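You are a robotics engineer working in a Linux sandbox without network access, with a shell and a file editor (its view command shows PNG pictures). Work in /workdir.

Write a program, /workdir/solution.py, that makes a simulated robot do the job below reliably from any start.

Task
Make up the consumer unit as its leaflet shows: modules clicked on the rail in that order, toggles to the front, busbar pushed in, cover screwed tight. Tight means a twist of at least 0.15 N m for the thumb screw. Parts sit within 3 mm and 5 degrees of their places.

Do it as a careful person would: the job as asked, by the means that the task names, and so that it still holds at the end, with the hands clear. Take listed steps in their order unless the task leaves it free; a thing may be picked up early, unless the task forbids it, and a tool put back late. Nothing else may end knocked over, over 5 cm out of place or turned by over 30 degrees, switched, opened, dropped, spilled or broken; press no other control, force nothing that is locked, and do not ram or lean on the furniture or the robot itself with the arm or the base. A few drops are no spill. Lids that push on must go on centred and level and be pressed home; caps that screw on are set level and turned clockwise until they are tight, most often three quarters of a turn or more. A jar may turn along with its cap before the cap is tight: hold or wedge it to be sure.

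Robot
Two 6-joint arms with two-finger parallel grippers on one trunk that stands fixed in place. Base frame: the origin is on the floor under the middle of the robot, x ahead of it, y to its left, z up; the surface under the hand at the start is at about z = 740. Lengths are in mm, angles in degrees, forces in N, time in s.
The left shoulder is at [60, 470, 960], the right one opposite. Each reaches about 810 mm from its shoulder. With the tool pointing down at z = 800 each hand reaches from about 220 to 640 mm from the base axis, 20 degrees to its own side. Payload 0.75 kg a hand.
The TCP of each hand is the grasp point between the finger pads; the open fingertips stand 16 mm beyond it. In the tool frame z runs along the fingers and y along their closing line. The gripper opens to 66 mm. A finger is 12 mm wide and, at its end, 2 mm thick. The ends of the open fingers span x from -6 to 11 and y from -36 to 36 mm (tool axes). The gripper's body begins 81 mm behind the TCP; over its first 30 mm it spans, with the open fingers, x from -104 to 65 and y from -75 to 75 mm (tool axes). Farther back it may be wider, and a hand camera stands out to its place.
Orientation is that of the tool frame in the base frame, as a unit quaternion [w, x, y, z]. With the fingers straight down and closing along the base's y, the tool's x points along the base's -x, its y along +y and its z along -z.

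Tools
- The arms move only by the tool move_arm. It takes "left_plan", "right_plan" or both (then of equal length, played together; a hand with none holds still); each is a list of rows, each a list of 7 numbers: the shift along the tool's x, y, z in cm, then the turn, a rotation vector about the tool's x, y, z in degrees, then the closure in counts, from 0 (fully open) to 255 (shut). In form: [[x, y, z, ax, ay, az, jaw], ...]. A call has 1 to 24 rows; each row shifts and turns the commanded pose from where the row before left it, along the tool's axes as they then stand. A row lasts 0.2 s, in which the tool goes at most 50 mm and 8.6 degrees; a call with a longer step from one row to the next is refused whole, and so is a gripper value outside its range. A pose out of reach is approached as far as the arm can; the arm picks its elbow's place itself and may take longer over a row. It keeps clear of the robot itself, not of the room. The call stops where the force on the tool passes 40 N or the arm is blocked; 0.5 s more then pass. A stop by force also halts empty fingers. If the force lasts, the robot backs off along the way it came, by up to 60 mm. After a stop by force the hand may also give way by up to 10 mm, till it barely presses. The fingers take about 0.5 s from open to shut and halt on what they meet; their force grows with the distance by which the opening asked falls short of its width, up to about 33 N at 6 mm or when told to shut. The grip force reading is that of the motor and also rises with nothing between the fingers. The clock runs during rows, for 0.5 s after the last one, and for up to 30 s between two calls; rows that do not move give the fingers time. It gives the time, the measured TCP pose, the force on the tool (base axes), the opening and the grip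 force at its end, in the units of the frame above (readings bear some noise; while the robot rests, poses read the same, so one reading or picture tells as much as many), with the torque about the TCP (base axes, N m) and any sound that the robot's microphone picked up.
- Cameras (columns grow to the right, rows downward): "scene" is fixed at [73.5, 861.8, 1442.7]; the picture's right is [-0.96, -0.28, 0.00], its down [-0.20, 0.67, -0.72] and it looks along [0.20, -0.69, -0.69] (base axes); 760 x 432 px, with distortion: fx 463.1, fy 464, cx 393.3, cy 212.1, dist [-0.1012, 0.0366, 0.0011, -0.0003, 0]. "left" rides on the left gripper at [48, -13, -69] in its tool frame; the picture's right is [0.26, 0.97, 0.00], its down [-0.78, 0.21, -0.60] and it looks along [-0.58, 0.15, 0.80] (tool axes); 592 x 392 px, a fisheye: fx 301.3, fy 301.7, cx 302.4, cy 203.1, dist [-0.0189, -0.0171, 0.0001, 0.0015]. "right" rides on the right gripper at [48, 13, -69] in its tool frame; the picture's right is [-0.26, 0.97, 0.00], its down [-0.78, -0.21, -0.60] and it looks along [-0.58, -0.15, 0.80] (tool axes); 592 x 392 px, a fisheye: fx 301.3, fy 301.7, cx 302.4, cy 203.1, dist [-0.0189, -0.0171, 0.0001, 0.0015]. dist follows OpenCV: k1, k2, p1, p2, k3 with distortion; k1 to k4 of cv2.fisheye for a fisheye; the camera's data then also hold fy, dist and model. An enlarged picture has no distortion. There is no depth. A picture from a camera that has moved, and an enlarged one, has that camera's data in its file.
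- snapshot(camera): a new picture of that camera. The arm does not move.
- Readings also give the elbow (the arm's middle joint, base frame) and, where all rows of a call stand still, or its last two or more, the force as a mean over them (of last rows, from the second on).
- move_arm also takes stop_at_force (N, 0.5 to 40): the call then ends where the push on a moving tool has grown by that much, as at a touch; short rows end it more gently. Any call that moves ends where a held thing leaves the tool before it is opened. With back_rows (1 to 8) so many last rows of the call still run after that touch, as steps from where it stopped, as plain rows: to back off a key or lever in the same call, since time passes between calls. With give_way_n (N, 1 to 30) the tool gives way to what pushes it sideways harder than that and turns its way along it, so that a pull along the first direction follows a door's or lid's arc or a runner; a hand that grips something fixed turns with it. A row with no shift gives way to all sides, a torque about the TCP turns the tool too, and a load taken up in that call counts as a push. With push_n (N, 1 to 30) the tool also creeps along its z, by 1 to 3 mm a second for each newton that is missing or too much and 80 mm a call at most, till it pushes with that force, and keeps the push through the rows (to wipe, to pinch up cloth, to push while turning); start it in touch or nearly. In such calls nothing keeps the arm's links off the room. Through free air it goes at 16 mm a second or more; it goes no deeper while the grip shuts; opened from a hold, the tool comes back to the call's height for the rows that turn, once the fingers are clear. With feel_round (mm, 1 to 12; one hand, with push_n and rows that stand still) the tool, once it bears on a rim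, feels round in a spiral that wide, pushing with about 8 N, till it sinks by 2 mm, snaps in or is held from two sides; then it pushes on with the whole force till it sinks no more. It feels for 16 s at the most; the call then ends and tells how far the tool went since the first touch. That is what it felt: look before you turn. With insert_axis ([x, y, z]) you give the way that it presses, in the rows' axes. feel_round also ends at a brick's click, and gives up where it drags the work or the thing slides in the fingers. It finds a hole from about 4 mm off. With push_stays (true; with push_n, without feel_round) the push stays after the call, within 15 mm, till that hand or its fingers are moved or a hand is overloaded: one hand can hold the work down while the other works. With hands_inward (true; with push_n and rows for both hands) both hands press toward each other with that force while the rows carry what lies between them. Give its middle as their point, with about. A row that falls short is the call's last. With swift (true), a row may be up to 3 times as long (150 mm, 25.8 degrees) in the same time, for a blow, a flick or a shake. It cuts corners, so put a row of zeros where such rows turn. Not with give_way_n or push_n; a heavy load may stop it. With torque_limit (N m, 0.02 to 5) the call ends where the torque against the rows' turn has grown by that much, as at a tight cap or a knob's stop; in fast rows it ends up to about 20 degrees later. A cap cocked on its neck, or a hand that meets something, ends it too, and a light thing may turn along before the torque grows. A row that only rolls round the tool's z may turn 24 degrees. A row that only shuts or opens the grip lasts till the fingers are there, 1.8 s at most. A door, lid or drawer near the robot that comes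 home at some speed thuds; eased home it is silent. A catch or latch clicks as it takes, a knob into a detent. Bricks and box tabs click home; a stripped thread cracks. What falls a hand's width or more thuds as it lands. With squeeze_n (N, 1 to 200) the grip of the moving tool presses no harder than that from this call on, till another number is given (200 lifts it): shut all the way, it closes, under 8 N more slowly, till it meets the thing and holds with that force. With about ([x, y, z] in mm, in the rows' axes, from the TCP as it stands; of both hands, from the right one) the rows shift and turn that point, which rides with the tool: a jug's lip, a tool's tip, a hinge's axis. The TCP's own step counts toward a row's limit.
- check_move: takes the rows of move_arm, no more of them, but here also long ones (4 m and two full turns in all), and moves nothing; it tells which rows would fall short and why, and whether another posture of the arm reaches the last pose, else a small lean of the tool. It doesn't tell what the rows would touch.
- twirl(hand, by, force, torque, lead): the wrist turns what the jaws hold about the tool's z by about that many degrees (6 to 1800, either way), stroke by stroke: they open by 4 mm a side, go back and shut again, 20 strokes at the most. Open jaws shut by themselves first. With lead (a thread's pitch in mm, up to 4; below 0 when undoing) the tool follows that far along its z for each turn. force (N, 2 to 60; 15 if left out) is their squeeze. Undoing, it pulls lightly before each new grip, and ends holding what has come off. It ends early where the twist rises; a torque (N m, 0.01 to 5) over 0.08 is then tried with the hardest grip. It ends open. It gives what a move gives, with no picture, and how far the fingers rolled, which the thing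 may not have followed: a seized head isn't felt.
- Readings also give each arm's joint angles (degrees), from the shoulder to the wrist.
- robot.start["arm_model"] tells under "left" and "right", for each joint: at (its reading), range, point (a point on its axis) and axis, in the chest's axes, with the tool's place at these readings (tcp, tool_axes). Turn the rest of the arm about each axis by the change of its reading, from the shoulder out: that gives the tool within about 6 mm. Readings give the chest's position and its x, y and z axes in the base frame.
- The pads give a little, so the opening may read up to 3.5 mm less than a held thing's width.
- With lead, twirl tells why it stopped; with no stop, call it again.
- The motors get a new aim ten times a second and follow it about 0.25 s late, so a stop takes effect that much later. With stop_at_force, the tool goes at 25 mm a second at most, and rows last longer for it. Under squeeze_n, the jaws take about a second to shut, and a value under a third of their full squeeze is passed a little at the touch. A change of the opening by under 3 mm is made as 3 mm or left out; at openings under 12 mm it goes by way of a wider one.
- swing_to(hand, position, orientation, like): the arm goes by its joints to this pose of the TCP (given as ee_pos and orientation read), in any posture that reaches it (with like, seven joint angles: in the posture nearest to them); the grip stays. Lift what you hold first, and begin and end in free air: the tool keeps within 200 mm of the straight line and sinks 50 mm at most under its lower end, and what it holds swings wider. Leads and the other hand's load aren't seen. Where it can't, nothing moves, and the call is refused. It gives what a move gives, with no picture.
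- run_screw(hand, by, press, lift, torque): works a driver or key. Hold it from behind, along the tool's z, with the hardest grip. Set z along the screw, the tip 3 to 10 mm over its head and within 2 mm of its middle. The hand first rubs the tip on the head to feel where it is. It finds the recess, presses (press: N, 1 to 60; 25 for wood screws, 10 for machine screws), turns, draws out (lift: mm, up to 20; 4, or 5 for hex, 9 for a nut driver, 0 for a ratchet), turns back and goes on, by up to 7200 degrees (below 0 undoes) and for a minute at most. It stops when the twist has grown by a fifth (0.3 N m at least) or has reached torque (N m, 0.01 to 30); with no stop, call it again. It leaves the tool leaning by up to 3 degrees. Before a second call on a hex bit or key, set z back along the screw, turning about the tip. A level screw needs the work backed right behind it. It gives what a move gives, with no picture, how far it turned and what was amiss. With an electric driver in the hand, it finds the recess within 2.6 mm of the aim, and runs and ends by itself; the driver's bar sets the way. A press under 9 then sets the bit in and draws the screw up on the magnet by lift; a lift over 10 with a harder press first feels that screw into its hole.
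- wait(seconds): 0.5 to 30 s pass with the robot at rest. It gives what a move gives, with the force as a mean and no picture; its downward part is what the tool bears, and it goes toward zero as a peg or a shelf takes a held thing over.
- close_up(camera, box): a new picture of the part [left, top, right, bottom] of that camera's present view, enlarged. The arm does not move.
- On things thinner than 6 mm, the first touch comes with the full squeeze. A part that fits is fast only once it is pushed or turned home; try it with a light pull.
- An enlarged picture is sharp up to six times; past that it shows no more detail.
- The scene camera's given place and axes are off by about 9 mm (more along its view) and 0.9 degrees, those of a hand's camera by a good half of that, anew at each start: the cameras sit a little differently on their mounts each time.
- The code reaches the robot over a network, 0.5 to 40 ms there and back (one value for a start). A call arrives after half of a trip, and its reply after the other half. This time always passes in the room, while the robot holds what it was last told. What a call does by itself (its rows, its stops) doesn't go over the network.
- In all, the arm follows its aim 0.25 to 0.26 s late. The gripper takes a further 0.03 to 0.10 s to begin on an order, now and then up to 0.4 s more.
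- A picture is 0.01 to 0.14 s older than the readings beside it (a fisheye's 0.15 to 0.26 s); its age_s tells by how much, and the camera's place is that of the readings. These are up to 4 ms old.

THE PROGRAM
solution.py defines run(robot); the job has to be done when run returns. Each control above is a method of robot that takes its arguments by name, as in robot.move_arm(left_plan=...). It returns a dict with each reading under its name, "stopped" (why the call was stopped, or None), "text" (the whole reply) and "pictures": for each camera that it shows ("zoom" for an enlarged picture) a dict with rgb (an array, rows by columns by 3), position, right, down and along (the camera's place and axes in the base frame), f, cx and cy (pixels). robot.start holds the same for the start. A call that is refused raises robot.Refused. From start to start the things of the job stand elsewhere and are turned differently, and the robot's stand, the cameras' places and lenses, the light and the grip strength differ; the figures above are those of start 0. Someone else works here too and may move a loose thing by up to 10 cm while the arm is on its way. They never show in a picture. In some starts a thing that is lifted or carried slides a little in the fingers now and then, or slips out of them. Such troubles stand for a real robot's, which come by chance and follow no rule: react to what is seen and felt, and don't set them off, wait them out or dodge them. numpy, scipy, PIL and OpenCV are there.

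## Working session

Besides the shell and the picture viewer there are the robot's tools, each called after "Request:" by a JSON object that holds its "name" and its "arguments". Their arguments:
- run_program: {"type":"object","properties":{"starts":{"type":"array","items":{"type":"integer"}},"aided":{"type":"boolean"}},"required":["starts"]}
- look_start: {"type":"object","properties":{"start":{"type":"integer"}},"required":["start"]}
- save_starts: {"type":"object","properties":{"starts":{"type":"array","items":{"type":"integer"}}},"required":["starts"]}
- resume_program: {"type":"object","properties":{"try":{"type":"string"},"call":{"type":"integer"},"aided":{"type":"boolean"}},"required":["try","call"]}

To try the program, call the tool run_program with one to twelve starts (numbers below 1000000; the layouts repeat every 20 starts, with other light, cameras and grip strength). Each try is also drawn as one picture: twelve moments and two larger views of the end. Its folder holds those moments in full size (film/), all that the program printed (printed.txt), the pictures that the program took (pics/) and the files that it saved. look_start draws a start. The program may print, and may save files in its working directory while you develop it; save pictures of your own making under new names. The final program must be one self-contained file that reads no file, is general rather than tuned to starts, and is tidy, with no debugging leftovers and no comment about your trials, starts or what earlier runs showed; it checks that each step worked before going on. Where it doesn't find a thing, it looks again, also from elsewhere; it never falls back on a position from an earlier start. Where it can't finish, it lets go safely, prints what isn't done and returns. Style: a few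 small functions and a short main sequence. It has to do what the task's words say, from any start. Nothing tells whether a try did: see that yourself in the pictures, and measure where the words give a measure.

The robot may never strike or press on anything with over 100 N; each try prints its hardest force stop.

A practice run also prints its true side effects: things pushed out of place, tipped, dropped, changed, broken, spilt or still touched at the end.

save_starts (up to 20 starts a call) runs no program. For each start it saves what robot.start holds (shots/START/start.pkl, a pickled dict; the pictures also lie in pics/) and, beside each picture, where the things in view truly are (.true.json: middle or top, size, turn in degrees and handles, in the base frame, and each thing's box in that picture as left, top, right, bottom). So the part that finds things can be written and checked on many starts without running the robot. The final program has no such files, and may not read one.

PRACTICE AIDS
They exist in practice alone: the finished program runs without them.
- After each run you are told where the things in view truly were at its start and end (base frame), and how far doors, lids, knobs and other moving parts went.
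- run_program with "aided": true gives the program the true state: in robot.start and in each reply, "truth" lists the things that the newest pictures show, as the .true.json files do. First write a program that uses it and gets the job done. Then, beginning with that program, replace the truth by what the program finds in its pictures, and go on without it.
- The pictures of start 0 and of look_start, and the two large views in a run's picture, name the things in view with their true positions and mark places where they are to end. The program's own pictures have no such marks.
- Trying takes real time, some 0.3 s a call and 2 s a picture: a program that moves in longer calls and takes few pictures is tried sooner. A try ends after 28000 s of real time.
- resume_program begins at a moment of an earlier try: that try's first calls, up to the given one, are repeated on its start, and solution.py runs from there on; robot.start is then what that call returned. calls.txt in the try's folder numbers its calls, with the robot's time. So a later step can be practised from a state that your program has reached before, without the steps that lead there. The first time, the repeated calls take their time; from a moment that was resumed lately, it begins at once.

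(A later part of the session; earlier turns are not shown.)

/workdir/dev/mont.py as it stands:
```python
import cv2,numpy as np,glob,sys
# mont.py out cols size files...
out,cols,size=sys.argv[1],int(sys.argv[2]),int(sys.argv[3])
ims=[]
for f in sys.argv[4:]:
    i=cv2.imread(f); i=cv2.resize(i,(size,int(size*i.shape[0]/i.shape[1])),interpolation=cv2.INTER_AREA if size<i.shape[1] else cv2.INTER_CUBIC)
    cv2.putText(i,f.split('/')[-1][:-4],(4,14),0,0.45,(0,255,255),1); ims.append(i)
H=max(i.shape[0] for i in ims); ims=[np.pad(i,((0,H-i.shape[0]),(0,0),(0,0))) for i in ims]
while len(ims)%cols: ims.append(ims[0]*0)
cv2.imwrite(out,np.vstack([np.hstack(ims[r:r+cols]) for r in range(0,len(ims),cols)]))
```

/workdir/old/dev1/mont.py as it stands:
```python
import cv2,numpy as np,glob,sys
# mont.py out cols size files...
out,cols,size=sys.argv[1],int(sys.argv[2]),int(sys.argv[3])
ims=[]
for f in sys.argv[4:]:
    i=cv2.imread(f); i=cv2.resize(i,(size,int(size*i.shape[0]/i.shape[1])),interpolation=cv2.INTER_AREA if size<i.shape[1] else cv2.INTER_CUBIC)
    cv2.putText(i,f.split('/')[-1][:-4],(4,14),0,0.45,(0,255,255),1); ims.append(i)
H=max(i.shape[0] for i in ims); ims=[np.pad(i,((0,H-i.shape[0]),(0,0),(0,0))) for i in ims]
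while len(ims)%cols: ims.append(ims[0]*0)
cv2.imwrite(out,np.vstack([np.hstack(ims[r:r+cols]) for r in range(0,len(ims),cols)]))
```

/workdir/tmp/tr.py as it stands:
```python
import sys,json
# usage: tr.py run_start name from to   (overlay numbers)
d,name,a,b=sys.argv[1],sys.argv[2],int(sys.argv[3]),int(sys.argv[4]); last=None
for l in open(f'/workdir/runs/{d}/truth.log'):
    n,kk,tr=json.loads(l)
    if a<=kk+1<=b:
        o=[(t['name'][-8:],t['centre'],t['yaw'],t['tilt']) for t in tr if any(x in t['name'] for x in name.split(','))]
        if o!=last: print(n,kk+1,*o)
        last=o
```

```bash
cd /workdir/runs; awk '/CHECKPOINT 11/,/CHECKPOINT 12/' 037_start33/dev.log | cut -c1-260 | head -60; awk '$1>=479 && $1<=530' 037_start33/calls.log | cut -c1-230
```

```text
CHECKPOINT 11 call 479
STEP 11 put the cover on
TAKE cover left [356.72 552.26 749.37   0.    -0.    76.52] tool z [ 0.  0. -1.] (11.5, 30, 0, True) t 912.3
  refind cover 0.83 [ 0.9   0.32 -0.29 -0.15 -0.29 -0.05] 111
  settled [-0.18 -0.15 -0.21  0.1   0.19 -0.07]
  held cover 0.80 [-0.46  0.55 -0.09 -0.71  0.29 -0.01] w 11.7 112
  grip vs plan [ 0.18  0.53 -1.96 -0.27  0.71 -0.01]
TROUBLE the left arm was stopped: stopped in row 8 (left hand): the force on the tool passed its limit at 40 N (the readings are from after the stop); the commanded pose is now the measured one 931.6
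TROUBLE the left arm was stopped: stopped in row 5 (left hand): the force on the tool passed its limit at 40 N (the readings are from after the stop); the commanded pose is now the measured one 935.4
 put down [-280.    47.     0.7    0.    -0.   180. ] 0.0736514433832151
 bear 3 [0 0 0] [-1.43 -1.77  0.69 -0.15  0.06 -0.13] [3.3, 4.6, 15.5] popsnap 945.6
found unit 0.8 0.88 [308.18 272.8  749.37  -0.    -0.   -91.24]
found cover 0.8 0.92 [390.24 549.   749.37  -0.    -0.    88.06]
found screw 0.8 0.92 [450.68 194.16 751.37   0.     0.   141.55]
found screw 0.8 0.89 [450.94 140.35 751.37   0.    -0.   -22.61]
TAKE cover left [390.24 549.   749.37  -0.    -0.    88.06] tool z [ 0. -0. -1.] (11.5, 30, 0, True) t 972.4
  refind cover 0.85 [ 2.9   0.18  0.77 -0.32 -0.29  0.05] 113
  settled [-0.96 -0.4  -0.24  0.01  0.28  0.03]
  held cover 0.80 [ 1.21  0.26  0.16 -0.74  0.34  0.21] w 11.7 114
  grip vs plan [ 0.49  0.34 -2.05 -0.16  0.74  0.22]
TROUBLE the left arm was stopped: stopped in row 3 (left hand): the arm was blocked; the commanded pose is now the measured one 1004.7
  held cover 0.52 [-15.63   2.53  -1.58  -3.3   -6.63  -0.23] w 12.1 115
  refind unit 0.82 [-0.82  1.48 -0.25 -0.   -0.04  0.26] 116
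 off [ -3.11 -14.13  88.65  -6.36  -2.43  -2.67]
  held cover 0.80 [ 6.03  1.64 14.53 -0.63 10.19 -0.52] w 12.1 117
  refind unit 0.88 [ 0.65  0.14  0.43  0.15 -0.04  0.01] 118
 off [ 1.85  9.45 38.28 10.4  -1.11 -0.76]
  held cover 0.89 [ 0.22 -0.09  0.08  0.36  0.45 -0.1 ] w 12.1 119
  refind unit 0.87 [-0.8   0.17 -0.42 -0.01 -0.1  -0.21] 120
 off [-0.17  0.4  30.2   0.22  0.92 -0.32]
  held cover 0.89 [ 0.34 -0.01  0.19  0.11  0.09  0.05] w 12.1 121
  refind unit 0.86 [ 0.89 -0.36  0.71 -0.01  0.03 -0.1 ] 122
 off [-1.38  0.93 23.22  0.11  0.08  0.12]
 bear 0 [ 0  0 12] [ 1.27  1.33 15.58  0.47 -0.43 -0.15] [2.0, -3.2, 3.8] popsnap 1036.1
 bear 0 [ 0  0 12] [ 0.23 -0.17 15.18  0.15 -0.11 -0.18] [-10.7, 11.2, -2.5] popsnap 1038.6
 bear 0 [ 0  0 12] [ 0.72 -0.36 13.    0.01 -0.26  0.1 ] [10.9, -12.5, -7.1] popsnap 1041.0
 bear 0 [0 0 6] [-0.08 -0.63  7.99  0.29 -0.49  0.08] [-2.0, 2.7, 0.7] popsnap 1043.0
  held cover 0.88 [ 0.34 -0.72 -1.57  0.84  0.05  0.06] w 12.1 123
  refind unit 0.82 [-0.56  0.34 -0.53  0.16  0.01 -0.38] 124
 off [-0.97  1.43 10.26  0.32  0.33  0.27]
 bear 2 [ 0  0 -2] [ 2.17 -0.23  0.9   0.22 -0.38  0.14] [-0.9, -1.9, 9.5] popsnap 1050.9
  refind cover 0.84 [-0.6  -1.66  0.32 -0.66  0.93  0.47] 125
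 cover [ 1.67 -0.55  0.33 -0.91 -0.68  0.47]
CHECKPOINT 12 call 556
479 912.3 move_arm {'left_plan': 12} [233.7, 258.9, 849.1] F [1.6, 0.1, -11.2] M [-0.25, -0.14, -0.12] w 43.7 0.0 
480 917.7 move_arm {'left_plan': 24} [313.3, 568.6, 864.6] F [-10.8, -4.3, -1.2] M [0.14, -0.28, -0.07] w 29.6 0.1 
481 920.1 move_arm {'left_plan': 9} [337.9, 665.6, 851.8] F [2.1, 0.3, 5.5] M [-0.18, 0.27, -0.09] w 29.6 0.0 
483 923.0 move_arm {'left_plan': 9} [381.8, 662.7, 827.2] F [1.7, 2.1, 5.4] M [-0.21, 0.25, -0.03] w 29.6 0.1 
484 924.3 move_arm {'left_plan': 4} [381.5, 661.7, 810.7] F [0.8, 2.7, 5.6] M [-0.19, 0.23, 0.07] w 29.6 0.0 
485 925.3 move_arm {'left_plan': 2} [382.0, 661.9, 806.6] F [2.9, 1.8, 5.9] M [-0.21, 0.24, 0.09] w 29.6 0.1 
486 926.6 move_arm {'left_plan': 3} [382.1, 661.9, 806.4] F [2.7, 1.2, 7.3] M [-0.02, 0.53, -0.05] w 11.7 32.6 
487 929.0 move_arm {'left_plan': 9} [380.8, 661.0, 903.8] F [-0.2, -0.7, -13.5] M [0.45, -0.4, 0.04] w 11.7 32.6 
489 931.6 move_arm {'left_plan': 24} [383.1, 583.1, 930.1] F [-5.8, -1.5, -3.4] M [0.2, -0.24, 0.25] w 12.1 33.0 {'stopped': 'stopped in row 8 (left hand): the force on the tool passed its limit at 40 N (the readings are from afte
490 932.6 move_arm {'left_plan': 2} [383.5, 583.4, 929.9] F [0.4, -0.4, -2.4] M [0.06, -0.16, 0.34] w 12.1 33.1 
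491 934.0 move_arm {'left_plan': 4} [383.2, 583.2, 936.1] F [5.3, 2.0, -11.0] M [0.23, -0.4, 0.36] w 12.1 33.2 
492 935.4 move_arm {'left_plan': 24} [389.7, 553.8, 952.8] F [-3.5, -0.7, -1.8] M [0.18, -0.03, 0.25] w 12.9 32.9 {'stopped': 'stopped in row 5 (left hand): the force on the tool passed its limit at 40 N (the readings are from aft
493 936.3 move_arm {'left_plan': 2} [389.8, 554.2, 952.9] F [0.1, 0.9, -1.6] M [0.01, 0.06, 0.29] w 12.9 33.3 
494 937.7 move_arm {'left_plan': 4} [389.7, 553.1, 958.7] F [5.6, 1.9, -11.3] M [0.22, -0.76, 0.33] w 13.3 32.5 
495 941.6 move_arm {'left_plan': 16} [396.4, 661.7, 826.3] F [2.6, 1.7, 4.5] M [0.09, 0.29, -0.03] w 12.1 34.3 
496 943.4 move_arm {'left_plan': 6} [392.6, 662.0, 814.1] F [-0.9, 1.2, 3.6] M [-0.07, -0.07, -0.07] w 11.7 33.3 
497 945.6 move_arm {'left_plan': 8} [392.1, 662.5, 806.8] F [3.3, 4.6, 15.5] M [-0.19, 0.49, -0.03] w 11.7 33.3 
498 946.5 move_arm {'left_plan': 2} [392.0, 662.5, 806.8] F [2.1, 1.0, 3.3] M [0.36, -0.27, -0.1] w 11.7 33.2 
499 948.3 move_arm {'left_plan': 3} [392.0, 662.4, 807.0] F [-0.9, -0.2, -0.3] M [0.1, -0.05, -0.01] w 29.6 0.2 
500 950.0 move_arm {'left_plan': 6} [391.4, 661.9, 851.6] F [-0.9, -1.6, -9.4] M [0.12, -0.32, 0.02] w 29.6 0.0 
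501 952.4 move_arm {'left_plan': 9} [323.2, 563.6, 1002.4] F [0.3, 1.4, -8.8] M [0.01, -0.32, -0.01] w 65.5 0.1 
503 954.6 move_arm {'left_plan': 8} [381.4, 461.6, 1050.3] F [-13.8, -0.7, -7.1] M [0.09, -0.32, 0.01] w 65.5 0.1 
505 956.8 move_arm {'left_plan': 8} [449.8, 329.1, 1061.9] F [-18.9, 4.8, -7.7] M [0.05, -0.21, 0.09] w 65.5 0.0 
507 958.8 move_arm {'left_plan': 7} [396.0, 202.9, 1065.0] F [4.4, -1.4, -4.3] M [0.12, 0.28, -0.11] w 65.5 0.0 
509 962.0 move_arm {'left_plan': 13} [311.1, 119.7, 1056.1] F [-11.5, 16.8, -9.6] M [-0.27, -0.18, 0.08] w 65.5 0.0 
511 965.8 move_arm {'left_plan': 16} [280.7, 513.8, 1047.6] F [-3.9, -1.9, -1.5] M [-0.03, 0.21, -0.01] w 65.5 0.1 
512 968.4 move_arm {'right_plan': 10} [339.4, -168.1, 1021.0] F [-11.3, -12.3, -7.8] M [0.13, -0.29, -0.02] w 65.9 0.1 
514 970.4 move_arm {'right_plan': 7} [251.1, -79.4, 1025.3] F [-7.9, -16.1, -6.9] M [0.11, -0.21, 0.03] w 65.9 0.1 
516 972.4 move_arm {'right_plan': 7} [370.9, -48.1, 1044.1] F [-16.0, -17.4, -9.4] M [-0.02, -0.14, 0.0] w 65.9 0.1 
518 985.7 move_arm {'right_plan': 15} [270.4, -379.3, 1046.3] F [10.8, 4.8, 4.5] M [0.19, -0.18, -0.03] w 65.9 0.0 
519 988.7 move_arm {'left_plan': 12} [348.3, 663.1, 854.3] F [1.5, 0.3, 5.8] M [-0.25, 0.22, 0.02] w 29.6 0.1 
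521 991.5 move_arm {'left_plan': 9} [395.3, 662.3, 829.5] F [2.4, 1.9, 4.9] M [-0.13, 0.32, -0.02] w 29.6 0.1 
522 993.2 move_arm {'left_plan': 6} [393.5, 661.4, 811.0] F [1.8, 1.0, 5.7] M [-0.16, 0.16, 0.04] w 29.6 0.0 
523 994.1 move_arm {'left_plan': 2} [393.2, 661.5, 807.1] F [1.4, 2.2, 6.1] M [-0.18, 0.24, 0.04] w 29.6 0.0 
524 995.5 move_arm {'left_plan': 3} [393.4, 661.8, 806.7] F [4.5, 4.6, 10.3] M [-0.31, 0.45, 0.0] w 11.7 32.8 
525 997.9 move_arm {'left_plan': 9} [393.2, 661.7, 904.5] F [0.6, -0.3, -12.5] M [0.45, -0.25, 0.0] w 11.7 33.1 
527 1003.7 move_arm {'left_plan': 24} [320.3, 272.3, 913.9] F [-12.8, 1.0, -2.4] M [-0.04, -0.07, 1.94] w 25.4 33.1 
528 1004.7 move_arm {'left_plan': 9} [320.8, 257.7, 910.8] F [13.5, -14.3, -0.8] M [0.26, 0.2, 0.66] w 23.8 33.0 {'stopped': 'stopped in row 3 (left hand): the arm was blocked; the commanded pose is now the measured one'}
529 1005.6 move_arm {'left_plan': 2} [320.9, 258.1, 910.7] F [11.5, -12.4, -4.9] M [-0.01, -0.16, 0.72] w 23.4 32.8 
530 1007.0 move_arm {'left_plan': 4} [318.7, 259.2, 924.9] F [3.9, -6.5, -10.1] M [-0.38, -0.38, 0.91] w 23.0 33.1 
```

```bash
cd /workdir/runs; for d in 037_start{21,22,23,26,29,30,31,33,34}; do echo "== $d"; awk '/CHECKPOINT 10/,/CHECKPOINT 11/' $d/dev.log | grep -E "^ (bar|off|bear)|TAKE|TROUBLE|found busbar|put down" | cut -c1-150 | awk '{ if ($1=="off") {last=$0} else { if (last!="") print last; last=""; print } }' | head -34; done
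```

```text
== 037_start21
TAKE busbar left [512.68 334.47 750.35   0.    -0.   -89.77] tool z [ 0.  0. -1.] (13.5, 42, 0.0, True) t 716.8
 off [-0.39 -0.72 12.19 -0.54  0.21 -0.26]
 bear 2 [0 0 0] [-0.26 -0.12  0.6  -0.16  0.29 -0.15] [0.3, -1.5, 11.1] popsnap 758.0
 off [ 1.21  1.04  1.11 -0.48  0.54 -0.06]
 bar [  1.65 -17.5    1.11  -0.06   0.39  -0.04] tip [ 20.74 -65.82  74.29] [2.0, -1.1, 6.3]
 bar [ 1.18 -0.98 -0.4  -0.1  -1.24 -0.39] tip [ 20.11 -41.49  34.61] [-13.3, 7.7, 3.2]
 bar [ 1.6  -0.3   0.51  0.44 -0.9  -0.13] tip [ 16.56 -40.86  35.94] [-1.2, -10.1, -7.2]
== 037_start22
TAKE busbar left [478.78 207.64 747.45  -0.     0.   -89.9 ] tool z [-0. -0. -1.] (13.5, 42, 0.0, True) t 846.5
 off [ 1.03 -0.02 12.16  0.29 -0.04 -0.23]
 bear 2 [0 0 0] [ 0.42 -0.1   1.82  0.09 -0.16 -0.13] [-4.0, 3.3, 11.0] snap 891.2
 off [ 0.04  1.2   1.03  0.02  0.03 -0.55]
 bar [  0.59 -17.12   1.09   0.56   0.11  -0.57] tip [ 23.45 -65.11  74.62] [2.0, -3.5, 5.5]
 bar [-0.12 -0.34 -0.63  0.5  -2.12  0.13] tip [ 20.62 -40.84  33.95] [-11.0, 10.2, 1.8]
 bar [ 1.29 -0.49 -0.15 -0.28  0.44 -0.37] tip [ 21.02 -40.82  36.39] [-4.8, -10.5, -8.3]
== 037_start23
TAKE busbar left [459.12 351.18 749.69  -0.    -0.   -88.38] tool z [ 0. -0. -1.] (13.5, 19, 3.0, True) t 528.4
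 off [ 0.7  -0.21 13.93  0.44  0.18 -0.16]
 bear 2 [0 0 0] [-1.06  0.98  1.51  0.2  -0.11  0.24] [0.3, 0.7, 4.0] snap 566.3
 off [-1.02  1.67  1.05  0.18  0.6   0.45]
 bar [ -1.38 -17.31   0.47   0.76   0.17  -0.  ] tip [ 20.84 -64.23  74.4 ] [2.1, -0.4, 6.2]
 bar [ 3.89 -1.58 -3.7  -0.91  1.2  -0.47] tip [ 19.24 -41.22  34.33] [-11.2, 5.8, 3.2]
 bar [ 2.17 -0.97 -1.58 -0.29  2.33 -0.99] tip [ 12.38 -41.08  35.71] [-2.2, -9.2, -6.0]
== 037_start26
TAKE busbar left [442.56 153.95 747.98  -0.     0.   -89.31] tool z [-0. -0. -1.] (13.5, 42, 0.0, True) t 874.9
 off [-1.55 -0.4  12.17  0.02  0.51  0.38]
 bear 2 [0 0 0] [ 0.51  0.2   1.72  0.18 -0.16 -0.46] [0.8, -5.8, 8.8] popsnap 916.2
 off [ 0.86  1.16  1.72  0.15  0.13 -0.69]
 bar [  0.62 -16.96   0.63   1.     0.18   0.22] tip [ 22.46 -65.18  75.81] [1.1, -2.3, 5.6]
 bar [ 0.08 -0.61 -0.5   0.09 -1.12 -0.25] tip [ 16.99 -41.22  34.59] [-8.6, 12.1, 2.6]
 bar [ 0.6  -0.67 -0.44 -0.96 -0.39 -0.29] tip [ 17.77 -40.89  34.99] [-9.5, -2.0, -9.2]
== 037_start29
TAKE busbar left [523.85 290.44 750.18  -0.    -0.   -83.25] tool z [ 0. -0. -1.] (13.5, 42, 0.0, True) t 811.5
 off [-0.74 -0.82 12.6  -0.87  0.93 -0.37]
 bear 2 [0 0 0] [-1.2  -0.11  0.93 -0.07  0.1   0.09] [-3.2, 1.9, 8.8] snap 850.5
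 off [-2.17  0.17  0.72 -0.94  0.28  0.08]
 bear 2 [0 0 0] [0.52 0.7  0.83 0.06 0.02 0.14] [-0.8, -1.1, 7.2] snap 860.3
 off [-0.25  1.25  0.65  0.3   0.28  0.08]
 bar [ -0.2  -16.52   0.74   0.83   0.38   0.32] tip [ 19.71 -65.69  75.12] [0.6, -0.4, 6.0]
 bar [ 2.06 -1.54 -4.88  0.34 -3.08  0.51] tip [ 18.94 -41.06  34.8 ] [-13.1, 8.2, 2.4]
 bar [ 0.07 -0.52 -0.12 -0.29  0.15 -0.25] tip [ 13.99 -40.92  36.16] [0.1, -9.8, -6.0]
== 037_start30
TAKE busbar left [472.88 188.28 748.4    0.    -0.   -67.71] tool z [ 0.  0. -1.] (13.5, 42, 0.0, True) t 1522.8
 off [ 0.11  0.56 12.43  0.03  0.56  0.36]
 bear 2 [0 0 0] [ 0.19 -0.82  0.57  0.1   0.15 -0.17] [-4.9, 10.2, 6.5] popsnap 1563.4
 off [ 1.2  -1.42  1.28  0.05  0.35 -0.18]
 bar [  2.19 -20.71   0.79   0.57   0.32  -0.08] tip [ 20.93 -67.85  73.9 ] [2.3, -3.6, 4.8]
TAKE busbar left [271.69 118.54 777.82   0.57  -0.7  -90.18] tool z [ 0.01  0.01 -1.  ] (13.5, 19, 3.0, True) t 1574.4
TROUBLE the fingers missed the busbar part 1591.3
TROUBLE the busbar part is not where it was 1601.2
found busbar 0.8 0.91 [259.84 116.89 779.18  -4.65  -0.72 -66.72]
TAKE busbar left [259.84 116.89 779.18  -4.65  -0.72 -66.72] tool z [ 0.01 -0.08 -1.  ] (13.5, 42, 0.0, True) t 1635.4
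 off [ 0.28  0.57 12.55  0.25  0.89  0.4 ]
 bear 2 [0 0 0] [-1.23 -0.46  0.59 -0.11  0.14 -0.  ] [0.6, 1.0, 5.9] popsnap 1699.8
 off [-1.7  -1.34  0.8  -0.07  0.21 -0.44]
 bear 2 [0 0 0] [ 0.55  0.6   0.44  0.02 -0.1   0.1 ] [1.3, 0.2, 7.9] popsnap 1710.5
 off [ 0.2   0.    0.46  0.05 -0.24  0.09]
 bar [  0.08 -19.1    0.57   0.62   0.08  -0.14] tip [ 19.41 -65.05  74.64] [1.5, -3.7, 4.9]
 bar [ 0.26 -2.7   0.35  0.96 -0.08 -2.42] tip [ 19.65 -43.93  36.12] [-11.5, 12.5, 3.1]
 bar [ 0.14 -2.84  0.66 -0.62 -0.06 -1.33] tip [ 19.43 -42.34  36.54] [-15.4, 9.0, 2.1]
 bar [ 0.13 -1.86  1.05 -0.75 -0.55 -0.65] tip [ 19.36 -41.35  36.56] [-20.6, 7.4, 2.0]
 bar [ 0.34 -1.87  1.   -0.86 -0.33 -0.68] tip [ 19.36 -41.24  36.5 ] [-25.3, 5.6, 4.1]
== 037_start31
TAKE busbar left [462.65 218.11 749.07   0.    -0.    88.09] tool z [ 0.  0. -1.] (13.5, 42, 0.0, True) t 767.9
 off [-1.33 -1.04 11.2  -0.11 -0.09 -0.21]
 bear 2 [0 0 0] [-1.51 -1.02  1.02 -0.1   0.27 -0.09] [-1.1, 2.1, 7.2] popsnap 808.1
 off [-1.69 -0.04  0.84 -0.46  0.44 -0.01]
 bear 2 [0 0 0] [-0.37 -0.54  0.03 -0.05  0.27 -0.19] [-5.2, 6.4, 8.8] popsnap 816.2
 off [ 1.61  0.07  0.89 -0.28  0.62 -0.12]
 bear 2 [0 0 0] [ 0.15 -2.64  1.22 -0.41  0.18  0.24] [-2.6, 1.1, 8.8] popsnap 826.0
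 off [-0.55 -2.35  0.88 -0.4   0.23  0.19]
 bar [ -0.55 -22.38   0.74   0.18  -0.27   0.38] tip [ 20.28 -65.48  75.38] [1.2, -1.5, 6.5]
 bar [-0.18 -1.11 -1.12 -0.9  -1.28 -0.32] tip [ 19.39 -41.41  37.08] [-9.9, 9.7, 2.7]
 bar [ 0.3  -0.5  -1.06 -0.1  -1.12 -0.12] tip [ 19.45 -40.78  36.81] [-10.2, -0.6, 2.9]
== 037_start33
TAKE busbar left [454.1  297.43 749.37  -0.    -0.   -91.39] tool z [ 0. -0. -1.] (13.5, 42, 0.0, True) t 677.9
 off [ 0.74  0.14 11.63  0.42  0.24 -0.03]
 bear 2 [0 0 0] [-0.5   0.21  1.73  0.09 -0.25 -0.06] [3.7, -2.3, 6.1] popsnap 717.8
 off [-1.57  0.42  1.84 -0.05 -0.23 -0.05]
 bear 2 [0 0 0] [-0.74 -1.36  0.95 -0.08  0.12 -0.16] [-0.1, -1.2, 13.9] popsnap 729.3
 off [-1.82 -1.62  0.87  0.08  0.17 -0.2 ]
 bear 2 [0 0 0] [ 1.55  1.42  1.9   0.09 -0.44  0.41] [2.9, -1.6, 5.7] popsnap 738.4
 off [ 0.44  1.72  1.85 -0.06 -0.29  0.48]
 bar [ -0.72 -17.62   0.87   0.82   0.11   0.69] tip [ 20.72 -64.27  74.65] [2.0, -2.2, 7.8]
 bar [ 3.25 -1.67 -2.63 -2.36 -1.15 -0.22] tip [ 20.05 -41.21  36.66] [-14.6, 9.4, 3.1]
 bar [ 2.25 11.39 -0.01 -4.08 -0.11  0.06] tip [ 12.86 -40.69  36.67] [-5.6, -8.4, -7.3]
TROUBLE the busbar did not go in 777.8
TROUBLE no way to grip the busbar part was found 782.2
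found busbar 0.72 0.90 [278.56 255.71 781.35   0.19 -21.28 -91.39]
TROUBLE no way to grip the busbar part was found 810.7
TROUBLE no way to grip the busbar part was found 845.1
found busbar 0.8 0.91 [275.88 254.93 780.06   0.31  -4.95 -91.59]
 bar [0.39 0.62 0.43 3.25 1.26 0.08] tip [ 24.04 -68.45  72.33] [0.7, -1.9, 6.9]
 bar [ 0.45 -0.27  0.52 -0.34 -0.14 -0.12] tip [ 19.04 -40.85  34.95] [-14.3, 7.8, 4.8]
 bar [ 0.47 -0.24  0.52 -0.01 -0.09 -0.06] tip [ 19.86 -40.75  34.8 ] [-5.4, -11.2, -7.0]
== 037_start34
TAKE busbar left [493.03 202.92 748.18  -0.    -0.   -88.59] tool z [ 0. -0. -1.] (13.5, 42, 0.0, True) t 920.3
TROUBLE the left arm was stopped: stopped in row 8 (left hand): the held thing left the tool; the commanded pose is now the measured one 938.4
found busbar 0.8 0.93 [497.07 183.77 748.82  -0.02  -5.81 -92.38]
TAKE busbar left [497.07 183.77 748.82  -0.02  -5.81 -92.38] tool z [ 0.1  -0.   -0.99] (13.5, 42, 0.0, True) t 967.2
TROUBLE the fingers missed the busbar part 1011.3
found busbar 0.8 0.86 [493.8  201.93 748.18  -0.     0.   -90.55]
TAKE busbar left [493.8  201.93 748.18  -0.     0.   -90.55] tool z [-0. -0. -1.] (13.5, 42, 0.0, True) t 1040.0
TROUBLE the left arm was stopped: stopped in row 2 (left hand): the force on the tool passed its limit at 40 N (the readings are from after the stop);
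TAKE busbar left [494.81 201.42 747.79  -0.2   -0.3  -90.11] tool z [ 0.01 -0.   -1.  ] (13.5, 42, 0.0, True) t 1092.2
TROUBLE the busbar part is not where it was 1094.1
found busbar 0.8 0.95 [481.64 250.73 748.18  -0.    -0.   -89.17]
TAKE busbar left [481.64 250.73 748.18  -0.    -0.   -89.17] tool z [ 0. -0. -1.] (13.5, 42, 0.0, True) t 1125.3
 off [-0.03 -1.04 14.06  0.6   0.1  -0.06]
 bear 2 [0 0 0] [ 1.57  0.95  1.22  0.17 -0.21  0.03] [0.3, -0.2, 8.5] snap 1177.2
 off [1.38 1.63 2.57 0.53 0.17 0.16]
 bar [  1.73 -16.31   1.06   1.3    0.19   0.14] tip [ 20.41 -67.01  73.94] [0.9, -1.9, 5.8]
 bar [ 4.55 -0.69 -1.82  0.16  0.87 -0.27] tip [ 20.   -40.92  34.51] [-10.1, 9.0, 2.5]
 bar [ 6.4  -1.1  -2.34 -1.37  1.88 -0.51] tip [ 13.13 -40.83  36.48] [-3.0, -12.2, -6.1]
```

```bash
cd /workdir/runs; awk '/CHECKPOINT 10/,/CHECKPOINT 11/' 037_start34/dev.log | cut -c1-170 | head -50; python3 ../tmp/tr.py 037_start34 busbar 118 135
```

```text
CHECKPOINT 10 call 473
STEP 10 push the busbar in
TAKE busbar left [493.03 202.92 748.18  -0.    -0.   -88.59] tool z [ 0. -0. -1.] (13.5, 42, 0.0, True) t 920.3
  refind busbar 0.94 [-1.34  0.   -0.72  0.3   0.48  0.17] 91
  settled [-0.69 -0.18  0.18  0.26  0.12  0.17]
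TROUBLE the left arm was stopped: stopped in row 8 (left hand): the held thing left the tool; the commanded pose is now the measured one 938.4
found cover 0.8 0.94 [350.94 454.2  748.18  -0.     0.   -88.41]
found busbar 0.8 0.93 [497.07 183.77 748.82  -0.02  -5.81 -92.38]
found screw 0.72 0.73 [496.17  98.64 750.18   0.     0.    59.76]
found unit 0.8 0.83 [348.34 170.71 748.18   0.    -0.   -88.56]
found screw 0.72 0.77 [ 502.49   13.75  750.18    0.     -0.   -126.52]
TAKE busbar left [497.07 183.77 748.82  -0.02  -5.81 -92.38] tool z [ 0.1  -0.   -0.99] (13.5, 42, 0.0, True) t 967.2
  refind busbar 0.89 [-2.05  0.24 -1.19  0.27  5.23  0.21] 92
  settled [-0.2  -0.01 -0.14  0.13  0.22 -0.03]
TROUBLE the fingers missed the busbar part 1011.3
found cover 0.8 0.93 [350.67 454.1  748.18  -0.     0.   -88.5 ]
found busbar 0.8 0.86 [493.8  201.93 748.18  -0.     0.   -90.55]
found screw 0.8 0.84 [495.54  99.37 750.18   0.     0.   178.08]
found unit 0.72 0.72 [347.97 170.12 748.18   0.     0.   -88.53]
found screw 0.72 0.73 [501.47  14.91 750.18   0.     0.    53.02]
TAKE busbar left [493.8  201.93 748.18  -0.     0.   -90.55] tool z [-0. -0. -1.] (13.5, 42, 0.0, True) t 1040.0
  refind busbar 0.80 [ 1.01 -0.51 -0.39 -0.2  -0.3   0.44] 93
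TROUBLE the left arm was stopped: stopped in row 2 (left hand): the force on the tool passed its limit at 40 N (the readings are from after the stop); the commanded pose 
TAKE busbar left [494.81 201.42 747.79  -0.2   -0.3  -90.11] tool z [ 0.01 -0.   -1.  ] (13.5, 42, 0.0, True) t 1092.2
  refind busbar 0.51 [-12.68  -5.75   0.36  -0.04   0.1    0.93] 94
TROUBLE the busbar part is not where it was 1094.1
found unit 0.8 0.84 [348.88 170.26 748.18   0.    -0.   -88.52]
found cover 0.8 0.91 [351.29 454.01 748.18   0.     0.   -88.43]
found busbar 0.8 0.95 [481.64 250.73 748.18  -0.    -0.   -89.17]
found screw 0.8 0.81 [496.22  99.42 750.18   0.     0.    -1.95]
found screw 0.72 0.74 [484.11  14.51 759.68  45.14  79.83 129.29]
TAKE busbar left [481.64 250.73 748.18  -0.    -0.   -89.17] tool z [ 0. -0. -1.] (13.5, 42, 0.0, True) t 1125.3
  refind busbar 0.93 [-0.78 -0.25 -0.07  0.29  0.22  0.17] 95
  settled [-0.79 -0.09  0.41 -0.02  0.22 -0.1 ]
  held busbar 0.88 [-0.63  0.05 -0.22  0.66 -1.33  0.27] w 12.9 96
  grip vs plan [-0.24 -0.26  0.11  0.66  1.48  0.27]
  held busbar 0.89 [ 0.05  0.07  0.84 -0.    0.75 -0.12] w 12.9 97
  refind unit 0.75 [ 0.22 -1.21  0.56 -0.03  0.04  0.06] 98
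 off [-1.21 -0.64 72.35  0.19  1.   -0.18]
  held busbar 0.90 [-0.01 -0.05 -0.79  0.11 -1.16  0.17] w 12.9 99
  refind unit 0.72 [ 0.11 -0.56  1.11  0.   -0.14  0.03] 100
 off [ 0.61  0.25 35.19 -0.25 -1.14 -0.02]
  held busbar 0.88 [ 0.14 -0.12 -0.63 -0.51  0.34 -0.12] w 12.9 101
  refind unit 0.73 [ 0.4  -0.12  0.15 -0.17 -0.02  0.15] 102
 off [-0.03 -1.04 14.06  0.6   0.1  -0.06]
 bear 2 [0 0 0] [ 1.57  0.95  1.22  0.17 -0.21  0.03] [0.3, -0.2, 8.5] snap 1177.2
  held busbar 0.86 [-0.31 -0.26 -0.84 -0.22  0.26 -0.01] w 12.9 103
  refind unit 0.75 [-0.46 -0.19 -0.58 -0.02  0.11 -0.19] 104
 off [1.38 1.63 2.57 0.53 0.17 0.16]
  refind unit 0.79 [ 0.16  0.87 -1.8   0.31 -0.08  0.21] 105
618 119 ('b busbar', [329.0, 147.0, 786.0], -89.0, 0)
```

```bash
cd /workdir/runs; python3 ../tmp/tr.py 037_start34 busbar,screw 88 96; cd 037_start34; python3 ../../dev/mont.py /workdir/tmp/v.jpg 3 500 ov/091* ov/092* ov/093* ov/094* ov/095*; awk '$1>=495 && $1<=512' calls.log | cut -c1-170
```

```text
465 89 ('b busbar', [505.0, 199.0, 756.0], -89.0, 0) ('mb screw', [502.0, 94.0, 765.0], -89.0, 0) ('mb screw', [504.0, 7.0, 760.0], -100.0, 90)
487 92 ('b busbar', [507.0, 179.0, 756.0], -93.0, 0) ('mb screw', [502.0, 94.0, 765.0], -89.0, 0) ('mb screw', [504.0, 7.0, 760.0], -100.0, 90)
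515 93 ('b busbar', [506.0, 179.0, 756.0], -91.0, 0) ('mb screw', [502.0, 94.0, 765.0], -89.0, 0) ('mb screw', [504.0, 7.0, 760.0], -100.0, 90)
545 94 ('b busbar', [494.0, 246.0, 756.0], -90.0, 0) ('mb screw', [502.0, 94.0, 765.0], -89.0, 0) ('mb screw', [504.0, 7.0, 760.0], -100.0, 90)
575 96 ('b busbar', [495.0, 246.0, 857.0], -89.0, 1) ('mb screw', [502.0, 94.0, 765.0], -89.0, 0) ('mb screw', [504.0, 7.0, 760.0], -100.0, 90)
495 961.3 move_arm {'right_plan': 12} [445.2, -267.4, 1067.3] F [-13.6, -6.3, -7.0] M [-0.04, -0.14, 0.0] w 65.8 0.1 
497 963.3 move_arm {'right_plan': 7} [417.0, -196.0, 1067.2] F [-21.8, -11.8, -10.4] M [0.08, -0.33, -0.19] w 65.8 0.1 
499 965.4 move_arm {'right_plan': 7} [451.7, -134.8, 1022.1] F [-4.3, -3.7, 1.3] M [-0.15, 0.32, 0.11] w 65.8 0.0 
501 967.2 move_arm {'right_plan': 6} [390.9, -71.2, 1022.2] F [-18.9, -16.6, -10.4] M [0.11, -0.3, -0.11] w 65.8 0.1 
503 1000.8 move_arm {'right_plan': 15} [275.4, -388.0, 1045.4] F [10.6, 5.1, 2.4] M [0.18, -0.26, -0.02] w 65.8 0.0 
504 1004.6 move_arm {'left_plan': 16} [489.7, 209.1, 854.0] F [-7.0, 5.4, 2.8] M [0.01, 0.15, 0.07] w 41.6 0.0 
506 1007.3 move_arm {'left_plan': 10} [497.6, 179.3, 793.1] F [0.3, -0.7, 4.0] M [0.04, 0.24, 0.05] w 41.6 0.1 
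507 1009.0 move_arm {'left_plan': 6} [500.1, 181.0, 773.9] F [-12.7, 8.7, 4.2] M [0.09, 0.32, 0.02] w 41.6 0.0 
508 1010.0 move_arm {'left_plan': 2} [501.7, 181.3, 771.2] F [-12.8, 8.0, 2.9] M [0.09, 0.23, 0.02] w 41.6 0.1 
509 1011.3 move_arm {'left_plan': 3} [503.0, 181.1, 771.0] F [-6.5, 2.1, 2.6] M [0.1, 0.29, 0.01] w 22.8 33.0 
510 1012.3 move_arm {'left_plan': 2} [503.6, 181.5, 771.4] F [-7.2, 5.3, -0.4] M [-0.03, 0.13, 0.02] w 22.8 32.8 
511 1013.2 move_arm {'left_plan': 2} [504.1, 181.3, 771.8] F [-8.3, 6.0, -1.5] M [-0.12, -0.02, 0.01] w 22.8 33.2 
512 1014.6 move_arm {'left_plan': 3} [504.9, 182.1, 772.1] F [-2.3, 1.7, -0.7] M [0.05, 0.25, 0.03] w 41.6 0.0 
```

View /workdir/tmp/v.jpg

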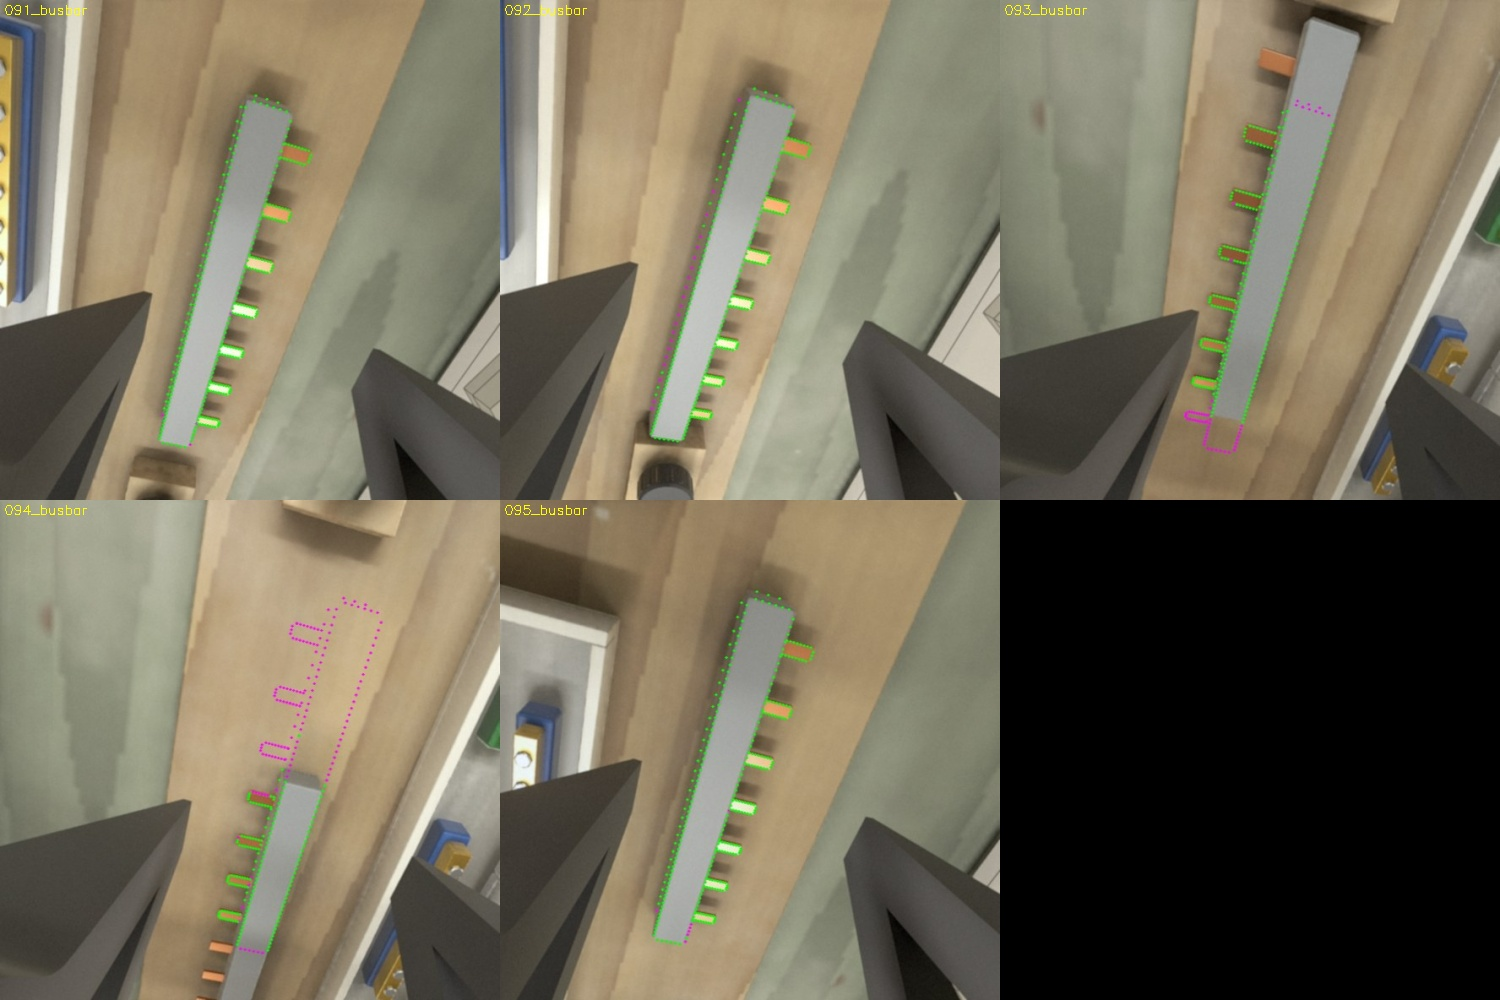

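```bash
cd /workdir/runs; tail -12 037_start23/dev.log | cut -c1-200; tail -5 037_start23/calls.log | cut -c1-200; grep -n -B6 -A12 "out of the left arm's reach 1521" 037_start29/dev.log | cut -c1-200; grep -n -B8 "TROUBLE the left arm was stopped" 037_start22/dev.log | cut -c1-200; grep -B3 stopped 037_start22/calls.log | cut -c1-200
```

```text
 press 8 [ 0.03 -0.8   0.64 -0.34  0.03 -0.07] [-9.8, 5.6, 13.2] snap
 bear 0 [ 0.27 -0.7   9.74] [ 0.17 -2.44  8.76 -0.57  0.04 -0.43] [1.4, -0.9, -10.8] snap 1474.6
  held screw 0.70 [-0.14  0.17  0.3  -0.26 -0.31  0.44] w 21.7 262
  refind unit 0.67 [-0.18 -0.43 -0.35  0.05 -0.01  0.09] 263
 off [-0.9  -0.48 15.62  0.22  0.47 -0.36]
 settled [-0.84 -1.59 11.04  0.11 -0.26 -0.35]
TROUBLE the left arm was stopped: stopped in row 8 (left hand): the force on the tool passed its limit at 40 N (the readings are from after the stop); the commanded pose is now the measured one 1483.1
FAILED stand the left screw
 put down [320.    7.    2.7   0.   -0.   30. ] 60.005374907280036
 bear 3 [0 0 0] [-1.96  0.67 -2.78 -0.24  0.27 -0.36] [0.8, 1.8, 7.2] snap 1492.8
 bear 3 [ 0  0 -3] [-2.2   0.63 -3.37 -0.27  0.32 -0.36] [-2.3, 5.7, 10.8] snap 1493.8
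 bear 3 [ 0  0 -6] [-1.38  1.23 -3.97 -0.1   0.11 -0.37] [-7.6, 12.2, 13.8] snap 1495.1
1067 1495.1 move_arm {'left_plan': 4} [355.9, 2.4, 778.9] F [-7.6, 12.2, 13.8] M [0.39, 0.27, -0.01] w 21.7 29.8 
1068 1496.0 move_arm {'left_plan': 2} [356.0, 1.9, 779.1] F [-4.4, 4.5, -1.6] M [-0.28, -0.12, 0.05] w 21.7 30.1 
1069 1497.7 move_arm {'left_plan': 3} [356.3, 1.9, 779.5] F [-0.3, 0.3, -0.9] M [0.04, 0.05, 0.05] w 35.3 0.1 
1070 1499.7 move_arm {'left_plan': 7} [358.3, 2.8, 861.4] F [-0.4, 0.2, -7.2] M [-0.25, -0.13, -0.01] w 35.3 0.1 
1071 1503.6 move_arm {'left_plan': 17} [331.4, 57.8, 1058.0] F [-12.4, 17.1, -9.0] M [-0.26, -0.14, 0.03] w 35.3 0.0 
634- settled [ 1.17  1.46 12.13  0.05 -0.09  0.09]
635- bear 2 [1.2 1.2 0. ] [ 3.71  4.42  5.25  0.82 -0.57  0.05] [-6.6, 2.6, 19.5] snap 1514.0
636-  held screw 0.57 [ 1.75 -0.13 -1.41  0.09  5.14 -0.27] w 21.4 220
637-  refind unit 0.73 [ 0.98 -1.66  0.08 -0.34 -0.11 -0.13] 221
638- off [-5.23 -2.12 16.97 -3.86  3.76  0.49]
639- settled [-1.84 -1.48 10.96  0.06  0.12  0.21]
640:TROUBLE a place is out of the left arm's reach 1521.7
641-  held screw 0.65 [ 0.64 -0.7  -0.73  0.35  0.34 -0.99] w 21.4 222
642-  refind unit 0.00 [ 0.    0.    0.15 -0.13 -0.13 -0.  ] 223
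643-TROUBLE the unit part is not where it was 1529.0
644-FAILED stand the right screw
645- put down [ 400.   -33.     2.7    0.     0.  -150. ] 60.00961895447941
646- bear 3 [0 0 0] [ 0.7  -0.4  -0.08  0.06 -0.22  0.02] [5.3, -13.5, 10.5] snap 1540.7
647- bear 3 [ 0  0 -3] [ 0.39 -0.58 -1.28  0.02 -0.13  0.02] [-11.4, 20.3, 9.3] snap 1542.0
370- bear 2 [0. 0. 0.] [-0.48 -1.69  2.33 -0.33  0.23 -0.06] [-0.7, 1.2, 15.5] snap 1024.7
371- press 8 [-0.65 -1.56  2.07 -0.32  0.27  0.02] [-3.6, 4.5, 15.5] snap
372- bear 0 [-1.34 -2.06 10.89] [-1.9  -1.86 11.03 -0.04  0.25  0.13] [6.0, -8.3, -6.7] snap 1029.1
373-  held screw 0.88 [-0.89  0.1   0.28 -0.21 -1.06 -0.14] w 21.4 132
374-  refind unit 0.90 [-0.16  0.17 -0.09 -0.05  0.03 -0.09] 133
375- off [ 0.32  2.43 14.72  0.66 -0.43  0.22]
376- settled [ 1.33  0.99 10.7  -0.13  0.21 -0.04]
377- bear 2 [1.2 1.2 0. ] [ 1.75  1.27  4.07 -0.06  0.08 -0.02] [-1.7, -0.9, 12.9] snap 1036.7
378:TROUBLE the left arm was stopped: stopped in row 2 (left hand): the force on the tool passed its limit at 40 N (the readings are from after the stop); the commanded pose is now the measured one 10
545 1033.4 move_arm {'left_plan': 2} [269.8, 90.4, 848.3] F [-7.3, 10.1, 0.9] M [-0.19, -0.2, -0.03] w 21.4 25.8 
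546 1034.3 move_arm {'left_plan': 2} [269.1, 91.3, 848.6] F [3.3, -5.2, -6.7] M [-0.3, -0.09, 0.04] w 21.4 25.9 
547 1036.7 move_arm {'left_plan': 9} [268.5, 91.5, 840.5] F [-1.7, -0.9, 12.9] M [0.48, 0.24, -0.08] w 21.4 26.6 
548 1037.5 move_arm {'left_plan': 4} [267.1, 91.7, 838.7] F [-2.2, 3.1, -3.4] M [-0.36, -0.26, 0.05] w 21.4 25.8 {'stopped': 'stopped in row 2 (left hand): the force on the tool passed its limit at 40
```

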